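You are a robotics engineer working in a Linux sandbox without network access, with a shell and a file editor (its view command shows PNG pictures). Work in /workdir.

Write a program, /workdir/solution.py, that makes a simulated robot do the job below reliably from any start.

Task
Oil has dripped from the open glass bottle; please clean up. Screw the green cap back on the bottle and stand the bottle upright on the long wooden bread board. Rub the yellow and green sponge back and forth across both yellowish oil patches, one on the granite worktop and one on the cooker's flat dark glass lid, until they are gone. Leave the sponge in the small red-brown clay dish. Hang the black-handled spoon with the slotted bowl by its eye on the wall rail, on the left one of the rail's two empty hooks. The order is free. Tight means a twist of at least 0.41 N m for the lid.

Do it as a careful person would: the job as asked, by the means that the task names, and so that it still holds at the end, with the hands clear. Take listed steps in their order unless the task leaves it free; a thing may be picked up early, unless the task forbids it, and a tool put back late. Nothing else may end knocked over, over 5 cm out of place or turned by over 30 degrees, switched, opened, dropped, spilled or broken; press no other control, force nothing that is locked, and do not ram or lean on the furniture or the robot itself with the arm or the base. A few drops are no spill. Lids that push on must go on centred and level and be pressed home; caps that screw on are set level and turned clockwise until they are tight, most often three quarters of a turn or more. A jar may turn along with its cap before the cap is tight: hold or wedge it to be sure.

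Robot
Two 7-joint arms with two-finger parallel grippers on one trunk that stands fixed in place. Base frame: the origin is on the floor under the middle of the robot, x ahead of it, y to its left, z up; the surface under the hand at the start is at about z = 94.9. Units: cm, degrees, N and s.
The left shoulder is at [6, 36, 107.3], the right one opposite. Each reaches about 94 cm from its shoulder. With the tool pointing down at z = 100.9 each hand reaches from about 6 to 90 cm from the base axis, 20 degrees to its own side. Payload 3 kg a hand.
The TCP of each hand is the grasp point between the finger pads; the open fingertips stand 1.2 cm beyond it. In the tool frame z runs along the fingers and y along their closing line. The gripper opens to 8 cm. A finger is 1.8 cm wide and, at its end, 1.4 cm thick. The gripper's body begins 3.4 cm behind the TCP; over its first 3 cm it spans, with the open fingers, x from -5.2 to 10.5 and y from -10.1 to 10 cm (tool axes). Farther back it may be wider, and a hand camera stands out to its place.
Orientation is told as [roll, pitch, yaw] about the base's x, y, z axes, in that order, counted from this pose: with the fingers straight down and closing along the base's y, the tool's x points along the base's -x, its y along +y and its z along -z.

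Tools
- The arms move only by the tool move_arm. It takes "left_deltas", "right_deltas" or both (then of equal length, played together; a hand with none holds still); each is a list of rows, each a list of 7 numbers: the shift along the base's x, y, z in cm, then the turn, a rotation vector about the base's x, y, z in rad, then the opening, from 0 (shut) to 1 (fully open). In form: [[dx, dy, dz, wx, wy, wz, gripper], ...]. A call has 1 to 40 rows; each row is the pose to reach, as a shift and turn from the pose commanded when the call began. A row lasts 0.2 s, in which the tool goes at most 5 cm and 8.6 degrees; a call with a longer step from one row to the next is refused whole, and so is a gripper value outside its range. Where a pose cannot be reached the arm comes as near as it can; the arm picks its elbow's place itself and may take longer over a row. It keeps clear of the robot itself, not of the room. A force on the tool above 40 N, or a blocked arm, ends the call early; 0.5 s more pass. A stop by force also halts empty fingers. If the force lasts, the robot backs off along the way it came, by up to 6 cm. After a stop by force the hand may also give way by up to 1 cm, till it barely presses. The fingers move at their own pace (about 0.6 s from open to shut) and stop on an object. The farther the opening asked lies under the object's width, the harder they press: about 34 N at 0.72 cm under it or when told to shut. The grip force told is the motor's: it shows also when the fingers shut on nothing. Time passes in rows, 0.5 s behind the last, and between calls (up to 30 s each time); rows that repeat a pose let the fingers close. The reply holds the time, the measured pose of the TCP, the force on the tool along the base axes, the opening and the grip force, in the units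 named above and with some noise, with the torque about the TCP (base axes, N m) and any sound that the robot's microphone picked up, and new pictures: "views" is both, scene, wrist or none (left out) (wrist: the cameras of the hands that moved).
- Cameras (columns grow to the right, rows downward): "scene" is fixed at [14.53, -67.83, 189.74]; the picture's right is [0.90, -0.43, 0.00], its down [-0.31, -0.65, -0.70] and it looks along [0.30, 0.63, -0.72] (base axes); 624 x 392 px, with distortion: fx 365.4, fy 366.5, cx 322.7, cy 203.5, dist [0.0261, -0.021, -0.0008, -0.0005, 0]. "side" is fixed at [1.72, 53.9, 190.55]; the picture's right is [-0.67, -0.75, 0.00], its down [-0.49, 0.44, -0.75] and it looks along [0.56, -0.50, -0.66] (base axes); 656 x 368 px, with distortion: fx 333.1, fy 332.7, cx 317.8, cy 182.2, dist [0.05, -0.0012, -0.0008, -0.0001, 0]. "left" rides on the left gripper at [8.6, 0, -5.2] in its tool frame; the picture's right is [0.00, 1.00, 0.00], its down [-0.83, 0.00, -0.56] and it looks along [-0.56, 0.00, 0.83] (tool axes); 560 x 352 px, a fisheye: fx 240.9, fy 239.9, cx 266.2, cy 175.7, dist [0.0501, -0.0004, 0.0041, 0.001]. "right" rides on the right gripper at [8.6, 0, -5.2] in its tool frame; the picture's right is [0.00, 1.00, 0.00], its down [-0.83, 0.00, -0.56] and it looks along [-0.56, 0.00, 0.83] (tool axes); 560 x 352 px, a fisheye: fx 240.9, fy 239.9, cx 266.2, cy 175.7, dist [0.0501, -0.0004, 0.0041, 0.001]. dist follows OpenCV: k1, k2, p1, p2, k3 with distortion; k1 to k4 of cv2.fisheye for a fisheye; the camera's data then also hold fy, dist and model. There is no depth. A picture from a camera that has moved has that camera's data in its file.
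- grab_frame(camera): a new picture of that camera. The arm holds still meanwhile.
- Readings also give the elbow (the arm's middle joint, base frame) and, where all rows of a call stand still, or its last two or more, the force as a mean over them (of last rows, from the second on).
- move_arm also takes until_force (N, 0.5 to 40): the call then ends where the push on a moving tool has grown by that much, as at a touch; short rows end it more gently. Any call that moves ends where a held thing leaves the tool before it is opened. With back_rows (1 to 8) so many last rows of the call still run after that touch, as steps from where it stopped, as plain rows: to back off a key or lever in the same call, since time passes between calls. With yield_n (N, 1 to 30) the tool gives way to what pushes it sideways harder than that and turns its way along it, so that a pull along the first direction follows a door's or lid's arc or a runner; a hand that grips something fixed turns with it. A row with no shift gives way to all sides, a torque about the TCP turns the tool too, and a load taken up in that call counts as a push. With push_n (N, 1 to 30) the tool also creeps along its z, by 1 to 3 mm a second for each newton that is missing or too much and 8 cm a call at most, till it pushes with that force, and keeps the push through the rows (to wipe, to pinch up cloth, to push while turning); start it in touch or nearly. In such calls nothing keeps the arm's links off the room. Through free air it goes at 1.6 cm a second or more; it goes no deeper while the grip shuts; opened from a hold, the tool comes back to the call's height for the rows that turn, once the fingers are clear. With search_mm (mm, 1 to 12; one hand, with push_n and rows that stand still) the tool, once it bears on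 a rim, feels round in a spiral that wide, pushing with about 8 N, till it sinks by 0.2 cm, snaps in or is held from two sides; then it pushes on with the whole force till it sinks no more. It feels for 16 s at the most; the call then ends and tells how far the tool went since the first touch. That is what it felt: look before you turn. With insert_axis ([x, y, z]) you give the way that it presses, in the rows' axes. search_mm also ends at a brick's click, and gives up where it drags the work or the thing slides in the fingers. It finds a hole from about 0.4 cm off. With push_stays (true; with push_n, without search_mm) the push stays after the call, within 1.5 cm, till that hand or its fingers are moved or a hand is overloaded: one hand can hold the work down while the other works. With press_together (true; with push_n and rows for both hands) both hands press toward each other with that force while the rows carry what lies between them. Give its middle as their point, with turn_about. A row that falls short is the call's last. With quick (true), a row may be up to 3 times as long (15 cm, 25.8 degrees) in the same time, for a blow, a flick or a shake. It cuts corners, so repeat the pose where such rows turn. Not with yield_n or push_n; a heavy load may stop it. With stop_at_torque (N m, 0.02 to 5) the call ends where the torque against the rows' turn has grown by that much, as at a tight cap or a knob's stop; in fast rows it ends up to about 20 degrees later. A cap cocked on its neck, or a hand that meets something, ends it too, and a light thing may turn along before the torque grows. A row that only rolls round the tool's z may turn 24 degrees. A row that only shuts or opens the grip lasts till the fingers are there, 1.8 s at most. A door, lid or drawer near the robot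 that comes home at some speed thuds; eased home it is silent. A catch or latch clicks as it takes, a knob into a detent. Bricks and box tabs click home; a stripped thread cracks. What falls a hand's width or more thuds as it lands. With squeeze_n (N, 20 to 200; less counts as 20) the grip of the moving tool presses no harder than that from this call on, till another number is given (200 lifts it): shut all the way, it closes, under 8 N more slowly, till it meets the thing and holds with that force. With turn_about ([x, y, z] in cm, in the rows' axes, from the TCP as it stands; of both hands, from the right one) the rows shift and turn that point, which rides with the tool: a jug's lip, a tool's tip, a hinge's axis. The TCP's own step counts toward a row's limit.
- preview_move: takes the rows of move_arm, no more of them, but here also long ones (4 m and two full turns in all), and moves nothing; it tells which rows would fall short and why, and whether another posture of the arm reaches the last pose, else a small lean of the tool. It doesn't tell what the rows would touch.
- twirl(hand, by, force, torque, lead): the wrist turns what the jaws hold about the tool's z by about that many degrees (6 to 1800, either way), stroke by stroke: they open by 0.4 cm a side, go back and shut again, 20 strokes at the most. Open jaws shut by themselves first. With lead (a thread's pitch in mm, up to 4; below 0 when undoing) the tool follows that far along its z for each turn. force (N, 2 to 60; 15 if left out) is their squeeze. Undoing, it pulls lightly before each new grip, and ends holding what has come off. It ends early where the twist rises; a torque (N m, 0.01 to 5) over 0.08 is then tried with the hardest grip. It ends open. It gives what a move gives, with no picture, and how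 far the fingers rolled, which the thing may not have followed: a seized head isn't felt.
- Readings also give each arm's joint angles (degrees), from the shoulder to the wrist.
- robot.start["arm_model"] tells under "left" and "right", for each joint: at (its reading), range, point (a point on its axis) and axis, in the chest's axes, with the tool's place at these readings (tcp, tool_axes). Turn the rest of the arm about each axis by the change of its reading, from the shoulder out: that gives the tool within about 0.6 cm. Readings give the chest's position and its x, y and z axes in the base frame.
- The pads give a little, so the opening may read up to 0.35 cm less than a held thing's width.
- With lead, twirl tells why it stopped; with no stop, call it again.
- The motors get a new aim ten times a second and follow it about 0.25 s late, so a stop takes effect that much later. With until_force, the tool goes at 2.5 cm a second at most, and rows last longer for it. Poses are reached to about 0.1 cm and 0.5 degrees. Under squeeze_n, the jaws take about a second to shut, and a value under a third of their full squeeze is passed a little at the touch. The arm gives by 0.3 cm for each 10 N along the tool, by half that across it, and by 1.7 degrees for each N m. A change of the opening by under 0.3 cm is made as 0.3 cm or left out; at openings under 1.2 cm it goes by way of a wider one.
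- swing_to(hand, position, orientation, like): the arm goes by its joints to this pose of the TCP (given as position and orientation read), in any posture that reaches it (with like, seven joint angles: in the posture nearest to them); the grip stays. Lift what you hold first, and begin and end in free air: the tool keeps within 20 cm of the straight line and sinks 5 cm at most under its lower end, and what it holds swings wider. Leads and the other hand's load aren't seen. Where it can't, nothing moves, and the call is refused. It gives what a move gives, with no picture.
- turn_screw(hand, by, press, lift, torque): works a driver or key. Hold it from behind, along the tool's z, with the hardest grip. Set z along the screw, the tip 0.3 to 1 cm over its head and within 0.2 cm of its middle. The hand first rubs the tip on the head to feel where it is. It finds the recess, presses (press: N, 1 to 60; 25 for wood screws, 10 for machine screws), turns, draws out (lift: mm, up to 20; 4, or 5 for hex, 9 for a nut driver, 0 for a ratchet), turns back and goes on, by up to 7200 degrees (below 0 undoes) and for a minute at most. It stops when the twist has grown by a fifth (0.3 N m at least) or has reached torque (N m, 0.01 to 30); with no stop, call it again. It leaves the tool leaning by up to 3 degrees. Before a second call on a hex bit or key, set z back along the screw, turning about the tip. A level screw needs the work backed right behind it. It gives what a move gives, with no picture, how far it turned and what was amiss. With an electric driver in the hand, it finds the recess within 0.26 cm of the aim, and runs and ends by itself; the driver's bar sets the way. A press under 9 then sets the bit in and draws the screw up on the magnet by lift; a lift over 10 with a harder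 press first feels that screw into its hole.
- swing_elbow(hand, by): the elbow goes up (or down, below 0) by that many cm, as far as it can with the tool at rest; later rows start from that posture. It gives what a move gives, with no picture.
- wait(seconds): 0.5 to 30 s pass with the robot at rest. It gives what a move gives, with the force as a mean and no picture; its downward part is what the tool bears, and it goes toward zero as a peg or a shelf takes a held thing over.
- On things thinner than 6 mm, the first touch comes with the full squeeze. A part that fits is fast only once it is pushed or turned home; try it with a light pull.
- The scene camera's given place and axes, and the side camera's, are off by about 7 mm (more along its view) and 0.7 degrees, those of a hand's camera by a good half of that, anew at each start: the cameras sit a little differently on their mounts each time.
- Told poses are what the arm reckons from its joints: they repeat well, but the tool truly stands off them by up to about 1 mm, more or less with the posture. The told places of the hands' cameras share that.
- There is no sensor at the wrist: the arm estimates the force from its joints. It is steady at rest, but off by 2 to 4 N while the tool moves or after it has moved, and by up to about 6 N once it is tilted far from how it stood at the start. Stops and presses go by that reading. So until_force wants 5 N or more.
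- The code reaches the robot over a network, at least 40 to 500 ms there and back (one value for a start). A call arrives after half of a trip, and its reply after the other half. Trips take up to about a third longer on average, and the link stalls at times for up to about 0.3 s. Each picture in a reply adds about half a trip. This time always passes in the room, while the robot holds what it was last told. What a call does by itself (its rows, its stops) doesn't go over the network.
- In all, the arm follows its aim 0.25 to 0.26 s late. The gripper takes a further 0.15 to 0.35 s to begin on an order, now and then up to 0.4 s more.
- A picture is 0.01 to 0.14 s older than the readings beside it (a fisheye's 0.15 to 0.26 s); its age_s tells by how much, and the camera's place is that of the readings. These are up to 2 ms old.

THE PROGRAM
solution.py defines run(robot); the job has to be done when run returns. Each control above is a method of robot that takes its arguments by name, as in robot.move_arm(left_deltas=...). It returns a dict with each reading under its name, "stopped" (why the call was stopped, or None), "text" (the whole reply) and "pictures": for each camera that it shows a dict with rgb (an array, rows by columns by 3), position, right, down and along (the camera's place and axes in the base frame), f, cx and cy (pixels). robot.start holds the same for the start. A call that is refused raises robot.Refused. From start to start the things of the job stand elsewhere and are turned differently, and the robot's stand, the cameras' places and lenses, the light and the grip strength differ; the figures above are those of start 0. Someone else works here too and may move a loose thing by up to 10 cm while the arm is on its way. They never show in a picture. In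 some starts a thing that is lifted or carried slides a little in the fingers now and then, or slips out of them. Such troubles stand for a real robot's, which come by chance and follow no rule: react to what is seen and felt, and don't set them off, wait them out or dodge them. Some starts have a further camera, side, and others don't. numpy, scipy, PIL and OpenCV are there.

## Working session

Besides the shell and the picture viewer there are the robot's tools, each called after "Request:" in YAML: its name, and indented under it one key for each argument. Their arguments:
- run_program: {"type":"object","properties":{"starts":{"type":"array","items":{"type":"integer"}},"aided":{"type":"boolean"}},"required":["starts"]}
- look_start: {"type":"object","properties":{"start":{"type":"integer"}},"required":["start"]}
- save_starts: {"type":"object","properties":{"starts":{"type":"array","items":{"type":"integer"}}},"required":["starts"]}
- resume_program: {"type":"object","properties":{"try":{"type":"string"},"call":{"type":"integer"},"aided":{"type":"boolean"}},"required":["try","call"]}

Start 0 reads:
time: 0.0
left_position: [32.86, 6.91, 144.12]
left_orientation: [0.0, 0.0, 0.0]
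left_force: [0.0, 0.0, 0.0]
left_ft_torque: [0.0, 0.0, 0.0]
left_grip_width: 7.99
left_grasp_force: 0.1
left_joint angles: [34.2, -14.3, 9.6, 76.9, 2.6, 117.2, 44.8]
left_elbow: [5.29, 34.81, 139.9]
right_position: [41.11, -25.64, 144.16]
right_orientation: [0.0, -0.1, 0.1]
right_force: [0.0, 0.0, 0.0]
right_ft_torque: [0.0, 0.0, 0.0]
right_grip_width: 7.99
right_grasp_force: 0.0
right_joint angles: [5.1, -19.3, 7.5, 81.7, 2.8, 117.4, 13.4]
right_elbow: [3.21, -35.19, 139.79]
chest position: [0.01, -0.0, 107.32]
chest axes: [[1.0, -0.0002, 0.0], [0.0002, 1.0, 0.0], [0.0, 0.0, 1.0]]
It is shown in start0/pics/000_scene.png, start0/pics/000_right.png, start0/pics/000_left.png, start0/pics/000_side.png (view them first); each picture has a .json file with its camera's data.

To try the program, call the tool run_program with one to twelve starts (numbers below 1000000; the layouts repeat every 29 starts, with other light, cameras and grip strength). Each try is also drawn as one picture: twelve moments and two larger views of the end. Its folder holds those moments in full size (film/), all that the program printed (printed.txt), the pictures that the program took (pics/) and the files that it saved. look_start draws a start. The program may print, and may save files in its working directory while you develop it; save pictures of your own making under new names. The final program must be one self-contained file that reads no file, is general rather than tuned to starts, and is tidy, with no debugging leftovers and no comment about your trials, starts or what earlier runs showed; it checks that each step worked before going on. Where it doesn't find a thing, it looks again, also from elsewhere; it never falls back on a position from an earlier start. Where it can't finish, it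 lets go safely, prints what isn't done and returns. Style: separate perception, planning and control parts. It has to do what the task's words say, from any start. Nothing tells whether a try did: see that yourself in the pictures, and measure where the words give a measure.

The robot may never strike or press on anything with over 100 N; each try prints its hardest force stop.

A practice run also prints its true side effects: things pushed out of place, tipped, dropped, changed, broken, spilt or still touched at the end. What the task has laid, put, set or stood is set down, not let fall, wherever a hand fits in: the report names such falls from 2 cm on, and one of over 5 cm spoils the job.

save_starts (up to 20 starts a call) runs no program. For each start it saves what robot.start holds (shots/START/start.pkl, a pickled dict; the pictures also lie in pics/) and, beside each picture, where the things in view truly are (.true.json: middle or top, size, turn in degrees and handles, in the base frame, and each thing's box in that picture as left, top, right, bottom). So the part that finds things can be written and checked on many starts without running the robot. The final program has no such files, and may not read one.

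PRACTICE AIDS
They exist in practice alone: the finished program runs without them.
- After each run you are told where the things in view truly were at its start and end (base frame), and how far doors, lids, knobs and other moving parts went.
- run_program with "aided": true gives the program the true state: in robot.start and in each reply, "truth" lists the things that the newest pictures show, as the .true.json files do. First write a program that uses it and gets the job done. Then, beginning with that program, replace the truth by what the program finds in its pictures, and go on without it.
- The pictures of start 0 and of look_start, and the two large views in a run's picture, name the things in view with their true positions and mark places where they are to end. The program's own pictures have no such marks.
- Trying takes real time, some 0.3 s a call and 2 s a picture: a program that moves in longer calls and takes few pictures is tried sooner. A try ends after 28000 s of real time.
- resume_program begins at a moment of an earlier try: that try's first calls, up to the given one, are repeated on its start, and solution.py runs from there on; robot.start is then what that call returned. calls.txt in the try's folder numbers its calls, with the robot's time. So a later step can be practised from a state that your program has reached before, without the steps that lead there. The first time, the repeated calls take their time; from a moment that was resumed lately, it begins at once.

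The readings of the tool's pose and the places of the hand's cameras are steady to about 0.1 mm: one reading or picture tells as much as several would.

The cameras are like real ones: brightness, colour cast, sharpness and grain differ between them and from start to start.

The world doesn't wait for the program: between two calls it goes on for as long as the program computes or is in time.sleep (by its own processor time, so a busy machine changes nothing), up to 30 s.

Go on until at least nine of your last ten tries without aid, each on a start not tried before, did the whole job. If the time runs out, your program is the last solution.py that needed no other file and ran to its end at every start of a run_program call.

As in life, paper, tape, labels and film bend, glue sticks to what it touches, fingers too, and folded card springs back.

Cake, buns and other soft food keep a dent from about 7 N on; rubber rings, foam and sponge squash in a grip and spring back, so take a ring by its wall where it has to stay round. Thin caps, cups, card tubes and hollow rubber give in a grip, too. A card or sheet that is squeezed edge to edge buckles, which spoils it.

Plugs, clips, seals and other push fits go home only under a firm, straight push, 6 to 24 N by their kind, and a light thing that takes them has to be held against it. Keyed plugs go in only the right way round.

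```bash
cd /workdir && ls -laR . | head -50 && cat start0/pics/*.json | head -150; nproc; free -g; python3 -V
```

```text
.:
total 16
drwxr-xr-x  4 agent agent 4096 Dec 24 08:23 .
drwxr-xr-x 22 root  root  4096 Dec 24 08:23 ..
drwxr-xr-x  2 agent agent 4096 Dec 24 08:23 pics
drwxr-xr-x  3 agent agent 4096 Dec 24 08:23 start0

./pics:
total 8
drwxr-xr-x 2 agent agent 4096 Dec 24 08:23 .
drwxr-xr-x 4 agent agent 4096 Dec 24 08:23 ..

./start0:
total 12
drwxr-xr-x 3 agent agent 4096 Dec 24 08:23 .
drwxr-xr-x 4 agent agent 4096 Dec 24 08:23 ..
drwxr-xr-x 2 agent agent 4096 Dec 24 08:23 pics

./start0/pics:
total 1512
drwxr-xr-x 2 agent agent   4096 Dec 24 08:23 .
drwxr-xr-x 3 agent agent   4096 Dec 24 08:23 ..
-rw-r--r-- 1 agent agent    269 Jan  1  1970 000_left.json
-rw-r--r-- 1 agent agent 317306 Jan  1  1970 000_left.png
-rw-r--r-- 1 agent agent    271 Jan  1  1970 000_right.json
-rw-r--r-- 1 agent agent 350173 Jan  1  1970 000_right.png
-rw-r--r-- 1 agent agent    275 Jan  1  1970 000_scene.json
-rw-r--r-- 1 agent agent 437278 Jan  1  1970 000_scene.png
-rw-r--r-- 1 agent agent    273 Jan  1  1970 000_side.json
-rw-r--r-- 1 agent agent 412165 Jan  1  1970 000_side.png
{"position": [24.23, 6.95, 149.28], "right": [0.0015, 1.0, -0.0008], "down": [0.8265, -0.0007, 0.5628], "along": [0.5628, -0.0015, -0.8265], "f": 240.9, "cx": 266.2, "cy": 175.7, "fy": 239.9, "dist": [0.0501, -0.0004, 0.0041, 0.001], "model": "fisheye", "age_s": 0.231}{"position": [32.43, -25.65, 149.32], "right": [-0.0006, 1.0, -0.0004], "down": [0.8263, 0.0007, 0.5632], "along": [0.5632, -0.0001, -0.8263], "f": 240.9, "cx": 266.2, "cy": 175.7, "fy": 239.9, "dist": [0.0501, -0.0004, 0.0041, 0.001], "model": "fisheye", "age_s": 0.182}{"position": [14.53, -67.83, 189.74], "right": [0.9032, -0.4292, 0.0], "down":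 [-0.3079, -0.6479, -0.6967], "along": [0.299, 0.6293, -0.7174], "f": 365.4, "cx": 322.7, "cy": 203.5, "fy": 366.5, "dist": [0.0261, -0.021, -0.0008, -0.0005, 0], "model": "radial", "age_s": 0.085}{"position": [1.72, 53.9, 190.55], "right": [-0.6653, -0.7466, 0.0], "down": [-0.4941, 0.4404, -0.7496], "along": [0.5596, -0.4987, -0.6619], "f": 333.1, "cx": 317.8, "cy": 182.2, "fy": 332.7, "dist": [0.05, -0.0012, -0.0008, -0.0001, 0], "model": "radial", "age_s": 0.107}2
               total        used        free      shared  buff/cache   available
Mem:               3           0           3           0           0           3
Swap:              0           0           0
Python 3.13.15
```

View /workdir/start0/pics/000_scene.png

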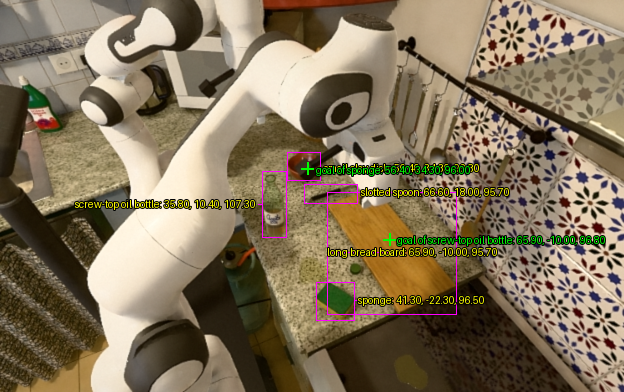

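View /workdir/start0/pics/000_right.png

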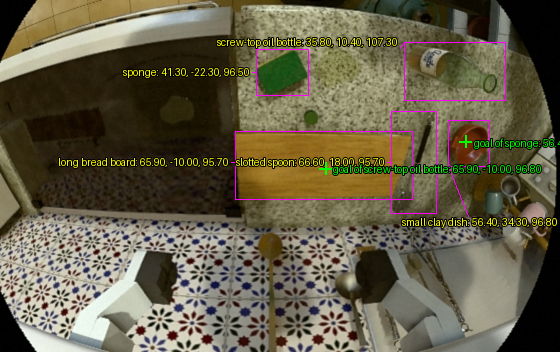

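View /workdir/start0/pics/000_left.png

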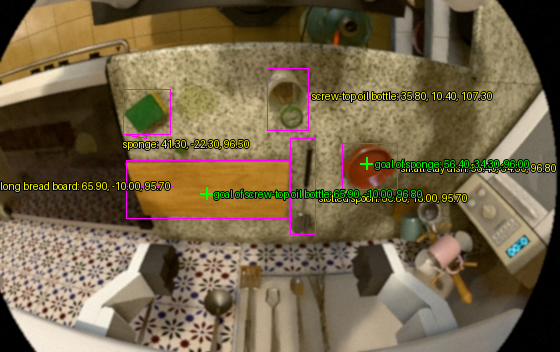

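View /workdir/start0/pics/000_side.png

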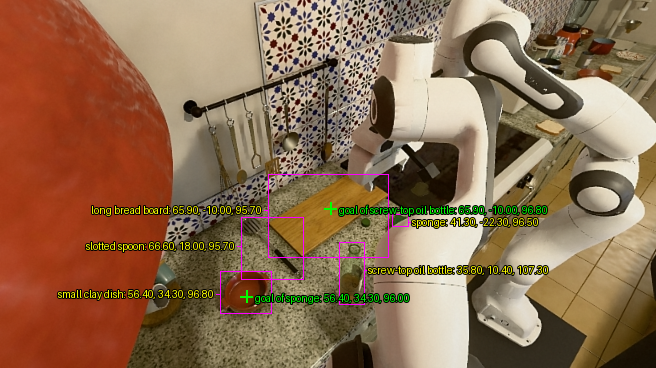

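Request:
save_starts:
  starts: [0,1,2,3,4,5,6,7,8,9,10,11,12,13,14,15,16,17,18,19]

```text
shots/0: start.pkl, pics/000_scene.true.json, pics/000_right.true.json, pics/000_left.true.json, pics/000_side.true.json
shots/1: start.pkl, pics/000_scene.true.json, pics/000_right.true.json, pics/000_left.true.json, pics/000_side.true.json
shots/2: start.pkl, pics/000_scene.true.json, pics/000_right.true.json, pics/000_left.true.json, pics/000_side.true.json
shots/3: start.pkl, pics/000_scene.true.json, pics/000_right.true.json, pics/000_left.true.json, pics/000_side.true.json
shots/4: start.pkl, pics/000_scene.true.json, pics/000_right.true.json, pics/000_left.true.json, pics/000_side.true.json
shots/5: start.pkl, pics/000_scene.true.json, pics/000_right.true.json, pics/000_left.true.json, pics/000_side.true.json
shots/6: start.pkl, pics/000_scene.true.json, pics/000_right.true.json, pics/000_left.true.json, pics/000_side.true.json
shots/7: start.pkl, pics/000_scene.true.json, pics/000_right.true.json, pics/000_left.true.json, pics/000_side.true.json
shots/8: start.pkl, pics/000_scene.true.json, pics/000_right.true.json, pics/000_left.true.json, pics/000_side.true.json
shots/9: start.pkl, pics/000_scene.true.json, pics/000_right.true.json, pics/000_left.true.json, pics/000_side.true.json
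shots/10: start.pkl, pics/000_scene.true.json, pics/000_right.true.json, pics/000_left.true.json, pics/000_side.true.json
shots/11: start.pkl, pics/000_scene.true.json, pics/000_right.true.json, pics/000_left.true.json, pics/000_side.true.json
shots/12: start.pkl, pics/000_scene.true.json, pics/000_right.true.json, pics/000_left.true.json, pics/000_side.true.json
shots/13: start.pkl, pics/000_scene.true.json, pics/000_right.true.json, pics/000_left.true.json, pics/000_side.true.json
shots/14: start.pkl, pics/000_scene.true.json, pics/000_right.true.json, pics/000_left.true.json, pics/000_side.true.json
shots/15: start.pkl, pics/000_scene.true.json, pics/000_right.true.json, pics/000_left.true.json, pics/000_side.true.json
shots/16: start.pkl, pics/000_scene.true.json, pics/000_right.true.json, pics/000_left.true.json, pics/000_side.true.json
shots/17: start.pkl, pics/000_scene.true.json, pics/000_right.true.json, pics/000_left.true.json, pics/000_side.true.json
shots/18: start.pkl, pics/000_scene.true.json, pics/000_right.true.json, pics/000_left.true.json, pics/000_side.true.json
shots/19: start.pkl, pics/000_scene.true.json, pics/000_right.true.json, pics/000_left.true.json, pics/000_side.true.json
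```

```bash
cd /workdir && ls -R shots/0; cat shots/0/pics/000_left.true.json; echo; cat shots/0/pics/000_scene.true.json; echo; python3 -c "
import pickle
s=pickle.load(open('shots/0/start.pkl','rb'))
for k,v in s.items():
    if k=='pictures':
        for c,p in v.items():
            print(c,{a:(b if a!='rgb' else b.shape) for a,b in p.items()})
    else: print(k,':',v)
"; pip list 2>/dev/null
```

```text
shots/0:
pics
start.pkl

shots/0/pics:
000_left.json
000_left.png
000_left.true.json
000_right.json
000_right.png
000_right.true.json
000_scene.json
000_scene.png
000_scene.true.json
000_side.json
000_side.png
000_side.true.json
{"time_s": 0.0, "things": [{"name": "screw-top oil bottle", "centre": [35.8, 10.4, 107.3], "size": [6.6, 6.6, 24.8], "yaw": -26.0, "tilt": 0, "foot_top_z": [94.9, 119.7], "box": [267, 68, 308, 130]}, {"name": "long bread board", "centre": [65.9, -10.0, 95.7], "size": [46.0, 20.0, 1.6], "yaw": -90.0, "tilt": 0, "foot_top_z": [94.9, 96.5], "box": [126, 160, 289, 218]}, {"name": "sponge", "centre": [41.3, -22.3, 96.5], "corners": [[46.0, -24.9, 95.2], [41.9, -16.9, 95.2], [36.6, -19.7, 95.2], [40.7, -27.7, 96.6]], "top_z": 98.1, "box": [123, 89, 170, 134]}, {"name": "small clay dish", "centre": [56.4, 34.3, 96.8], "size": [15.4, 12.4, 3.9], "yaw": -94.0, "tilt": 0, "foot_top_z": [94.9, 98.8], "box": [342, 143, 397, 189]}, {"name": "slotted spoon", "centre": [66.6, 18.0, 95.7], "size": [6.9, 1.6, 34.4], "yaw": -90.0, "tilt": 90, "foot_top_z": [94.9, 96.5], "box": [290, 138, 315, 234]}, {"name": "tool rail hook 6", "top": [84.8, -13.0, 137.1], "size": [0.8, 3.6], "yaw": -90.0}]}
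{"time_s": 0.0, "things": [{"name": "screw-top oil bottle", "centre": [35.8, 10.4, 107.3], "size": [6.6, 6.6, 24.8], "yaw": -26.0, "tilt": 0, "foot_top_z": [94.9, 119.7], "box": [262, 171, 286, 237]}, {"name": "long bread board", "centre": [65.9, -10.0, 95.7], "size": [46.0, 20.0, 1.6], "yaw": -90.0, "tilt": 0, "foot_top_z": [94.9, 96.5], "box": [327, 192, 456, 314]}, {"name": "sponge", "centre": [41.3, -22.3, 96.5], "corners": [[46.0, -24.9, 95.2], [41.9, -16.9, 95.2], [36.6, -19.7, 95.2], [40.7, -27.7, 96.6]], "top_z": 98.1, "box": [316, 282, 354, 320]}, {"name": "small clay dish", "centre": [56.4, 34.3, 96.8], "size": [15.4, 12.4, 3.9], "yaw": -94.0, "tilt": 0, "foot_top_z": [94.9, 98.8], "box": [287, 152, 320, 180]}, {"name": "slotted spoon", "centre": [66.6, 18.0, 95.7], "size": [6.9, 1.6, 34.4], "yaw": -90.0, "tilt": 90, "foot_top_z": [94.9, 96.5], "box": [304, 184, 357, 203]}, {"name": "tool rail hook 6", "top": [84.8, -13.0, 137.1], "size": [0.8, 3.6], "yaw": -90.0}]}
stopped : None
text : time: 0.0
left_position: [32.86, 6.91, 144.12]
left_orientation: [0.0, 0.0, 0.0]
left_force: [0.0, 0.0, 0.0]
left_ft_torque: [0.0, 0.0, 0.0]
left_grip_width: 7.99
left_grasp_force: 0.1
left_joint angles: [34.2, -14.3, 9.6, 76.9, 2.6, 117.2, 44.8]
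left_elbow: [5.29, 34.81, 139.9]
right_position: [41.11, -25.64, 144.16]
right_orientation: [0.0, -0.1, 0.1]
right_force: [0.0, 0.0, 0.0]
right_ft_torque: [0.0, 0.0, 0.0]
right_grip_width: 7.99
right_grasp_force: 0.0
right_joint angles: [5.1, -19.3, 7.5, 81.7, 2.8, 117.4, 13.4]
right_elbow: [3.21, -35.19, 139.79]
chest position: [0.01, -0.0, 107.32]
chest axes: [[1.0, -0.0002, 0.0], [0.0002, 1.0, 0.0], [0.0, 0.0, 1.0]]
time : 0.0
left_position : [32.86, 6.91, 144.12]
left_orientation : [0.0, 0.0, 0.0]
left_force : [0.0, 0.0, 0.0]
left_ft_torque : [0.0, 0.0, 0.0]
left_grip_width : 7.99
left_grasp_force : 0.1
left_joint angles : [34.2, -14.3, 9.6, 76.9, 2.6, 117.2, 44.8]
left_elbow : [5.29, 34.81, 139.9]
right_position : [41.11, -25.64, 144.16]
right_orientation : [0.0, -0.1, 0.1]
right_force : [0.0, 0.0, 0.0]
right_ft_torque : [0.0, 0.0, 0.0]
right_grip_width : 7.99
right_grasp_force : 0.0
right_joint angles : [5.1, -19.3, 7.5, 81.7, 2.8, 117.4, 13.4]
right_elbow : [3.21, -35.19, 139.79]
chest position : [0.01, -0.0, 107.32]
chest axes : [[1.0, -0.0002, 0.0], [0.0002, 1.0, 0.0], [0.0, 0.0, 1.0]]
scene {'position': array([ 14.53, -67.83, 189.74]), 'right': array([ 0.9032, -0.4292,  0.    ]), 'down': array([-0.3079, -0.6479, -0.6967]), 'along': array([ 0.299 ,  0.6293, -0.7174]), 'f': 365.4, 'cx': 322.7, 'cy': 203.5, 'fy': 366.5, 'dist': array([ 0.0261, -0.021 , -0.0008, -0.0005,  0.    ]), 'model': 'radial', 'age_s': 0.085, 'rgb': (392, 624, 3)}
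right {'position': array([ 32.43, -25.65, 149.32]), 'right': array([-6.e-04,  1.e+00, -4.e-04]), 'down': array([8.263e-01, 7.000e-04, 5.632e-01]), 'along': array([ 5.632e-01, -1.000e-04, -8.263e-01]), 'f': 240.9, 'cx': 266.2, 'cy': 175.7, 'fy': 239.9, 'dist': array([ 0.0501, -0.0004,  0.0041,  0.001 ]), 'model': 'fisheye', 'age_s': 0.182, 'rgb': (352, 560, 3)}
left {'position': array([ 24.23,   6.95, 149.28]), 'right': array([ 1.5e-03,  1.0e+00, -8.0e-04]), 'down': array([ 8.265e-01, -7.000e-04,  5.628e-01]), 'along': array([ 0.5628, -0.0015, -0.8265]), 'f': 240.9, 'cx': 266.2, 'cy': 175.7, 'fy': 239.9, 'dist': array([ 0.0501, -0.0004,  0.0041,  0.001 ]), 'model': 'fisheye', 'age_s': 0.231, 'rgb': (352, 560, 3)}
side {'position': array([  1.72,  53.9 , 190.55]), 'right': array([-0.6653, -0.7466,  0.    ]), 'down': array([-0.4941,  0.4404, -0.7496]), 'along': array([ 0.5596, -0.4987, -0.6619]), 'f': 333.1, 'cx': 317.8, 'cy': 182.2, 'fy': 332.7, 'dist': array([ 0.05  , -0.0012, -0.0008, -0.0001,  0.    ]), 'model': 'radial', 'age_s': 0.107, 'rgb': (368, 656, 3)}
arm_model : {'left': {'at': [34.23, -14.26, 9.64, 76.86, 2.63, 117.17, 44.78], 'range': [[-164.0, 164.0], [-99.0, 99.0], [-164.0, 164.0], [6.0, 174.0], [-164.0, 164.0], [-33.0, 179.0], [-209.0, 119.0]], 'point': [[6.0, 36.0, 0.0], [6.0, 36.0, 0.0], [-0.43, 40.38, 30.63], [5.31, 34.8, 32.63], [26.61, 13.11, 57.5], [26.61, 13.11, 57.5], [32.86, 6.92, 46.8]], 'axis': [[0.0, 0.0, -1.0], [0.5625, 0.8268, 0.0], [0.2036, -0.1385, -0.9692], [0.6888, 0.7238, 0.0412], [-0.6313, 0.6268, -0.4568], [0.7044, 0.7098, 0.0004], [-0.0005, -0.0001, 1.0]], 'slides': [False, False, False, False, False, False, False], 'tcp': [32.86, 6.92, 36.8], 'tool_axes': [[-1.0, 0.0001, -0.0005], [0.0001, 1.0, 0.0001], [0.0005, 0.0001, -1.0]]}, 'right':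 {'at': [5.14, -19.3, 7.51, 81.67, 2.79, 117.39, 13.42], 'range': [[-164.0, 164.0], [-99.0, 99.0], [-164.0, 164.0], [6.0, 174.0], [-164.0, 164.0], [-33.0, 179.0], [-209.0, 119.0]], 'point': [[6.0, -36.0, 0.0], [6.0, -36.0, 0.0], [-4.4, -36.94, 29.82], [3.19, -35.17, 32.53], [32.53, -27.7, 57.54], [32.53, -27.7, 57.54], [41.1, -25.64, 46.85]], 'axis': [[0.0, 0.0, 1.0], [-0.0896, 0.996, 0.0], [-0.3293, -0.0296, 0.9438], [-0.2116, 0.9764, -0.0432], [0.8628, 0.2074, 0.461], [-0.2337, 0.9723, 0.0], [0.0011, 0.0003, -1.0]], 'slides': [False, False, False, False, False, False, False], 'tcp': [41.11, -25.64, 36.85], 'tool_axes': [[-1.0, -0.0017, -0.0011], [-0.0017, 1.0, 0.0003], [0.0011, 0.0003, -1.0]]}}
```

Request:
save_starts:
  starts: [20,21,22,23,24,25,26,27,28]

```text
shots/20: start.pkl, pics/000_scene.true.json, pics/000_right.true.json, pics/000_left.true.json, pics/000_side.true.json
shots/21: start.pkl, pics/000_scene.true.json, pics/000_right.true.json, pics/000_left.true.json, pics/000_side.true.json
shots/22: start.pkl, pics/000_scene.true.json, pics/000_right.true.json, pics/000_left.true.json, pics/000_side.true.json
shots/23: start.pkl, pics/000_scene.true.json, pics/000_right.true.json, pics/000_left.true.json, pics/000_side.true.json
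shots/24: start.pkl, pics/000_scene.true.json, pics/000_right.true.json, pics/000_left.true.json, pics/000_side.true.json
shots/25: start.pkl, pics/000_scene.true.json, pics/000_right.true.json, pics/000_left.true.json, pics/000_side.true.json
shots/26: start.pkl, pics/000_scene.true.json, pics/000_right.true.json, pics/000_left.true.json, pics/000_side.true.json
shots/27: start.pkl, pics/000_scene.true.json, pics/000_right.true.json, pics/000_left.true.json, pics/000_side.true.json
shots/28: start.pkl, pics/000_scene.true.json, pics/000_right.true.json, pics/000_left.true.json, pics/000_side.true.json
```

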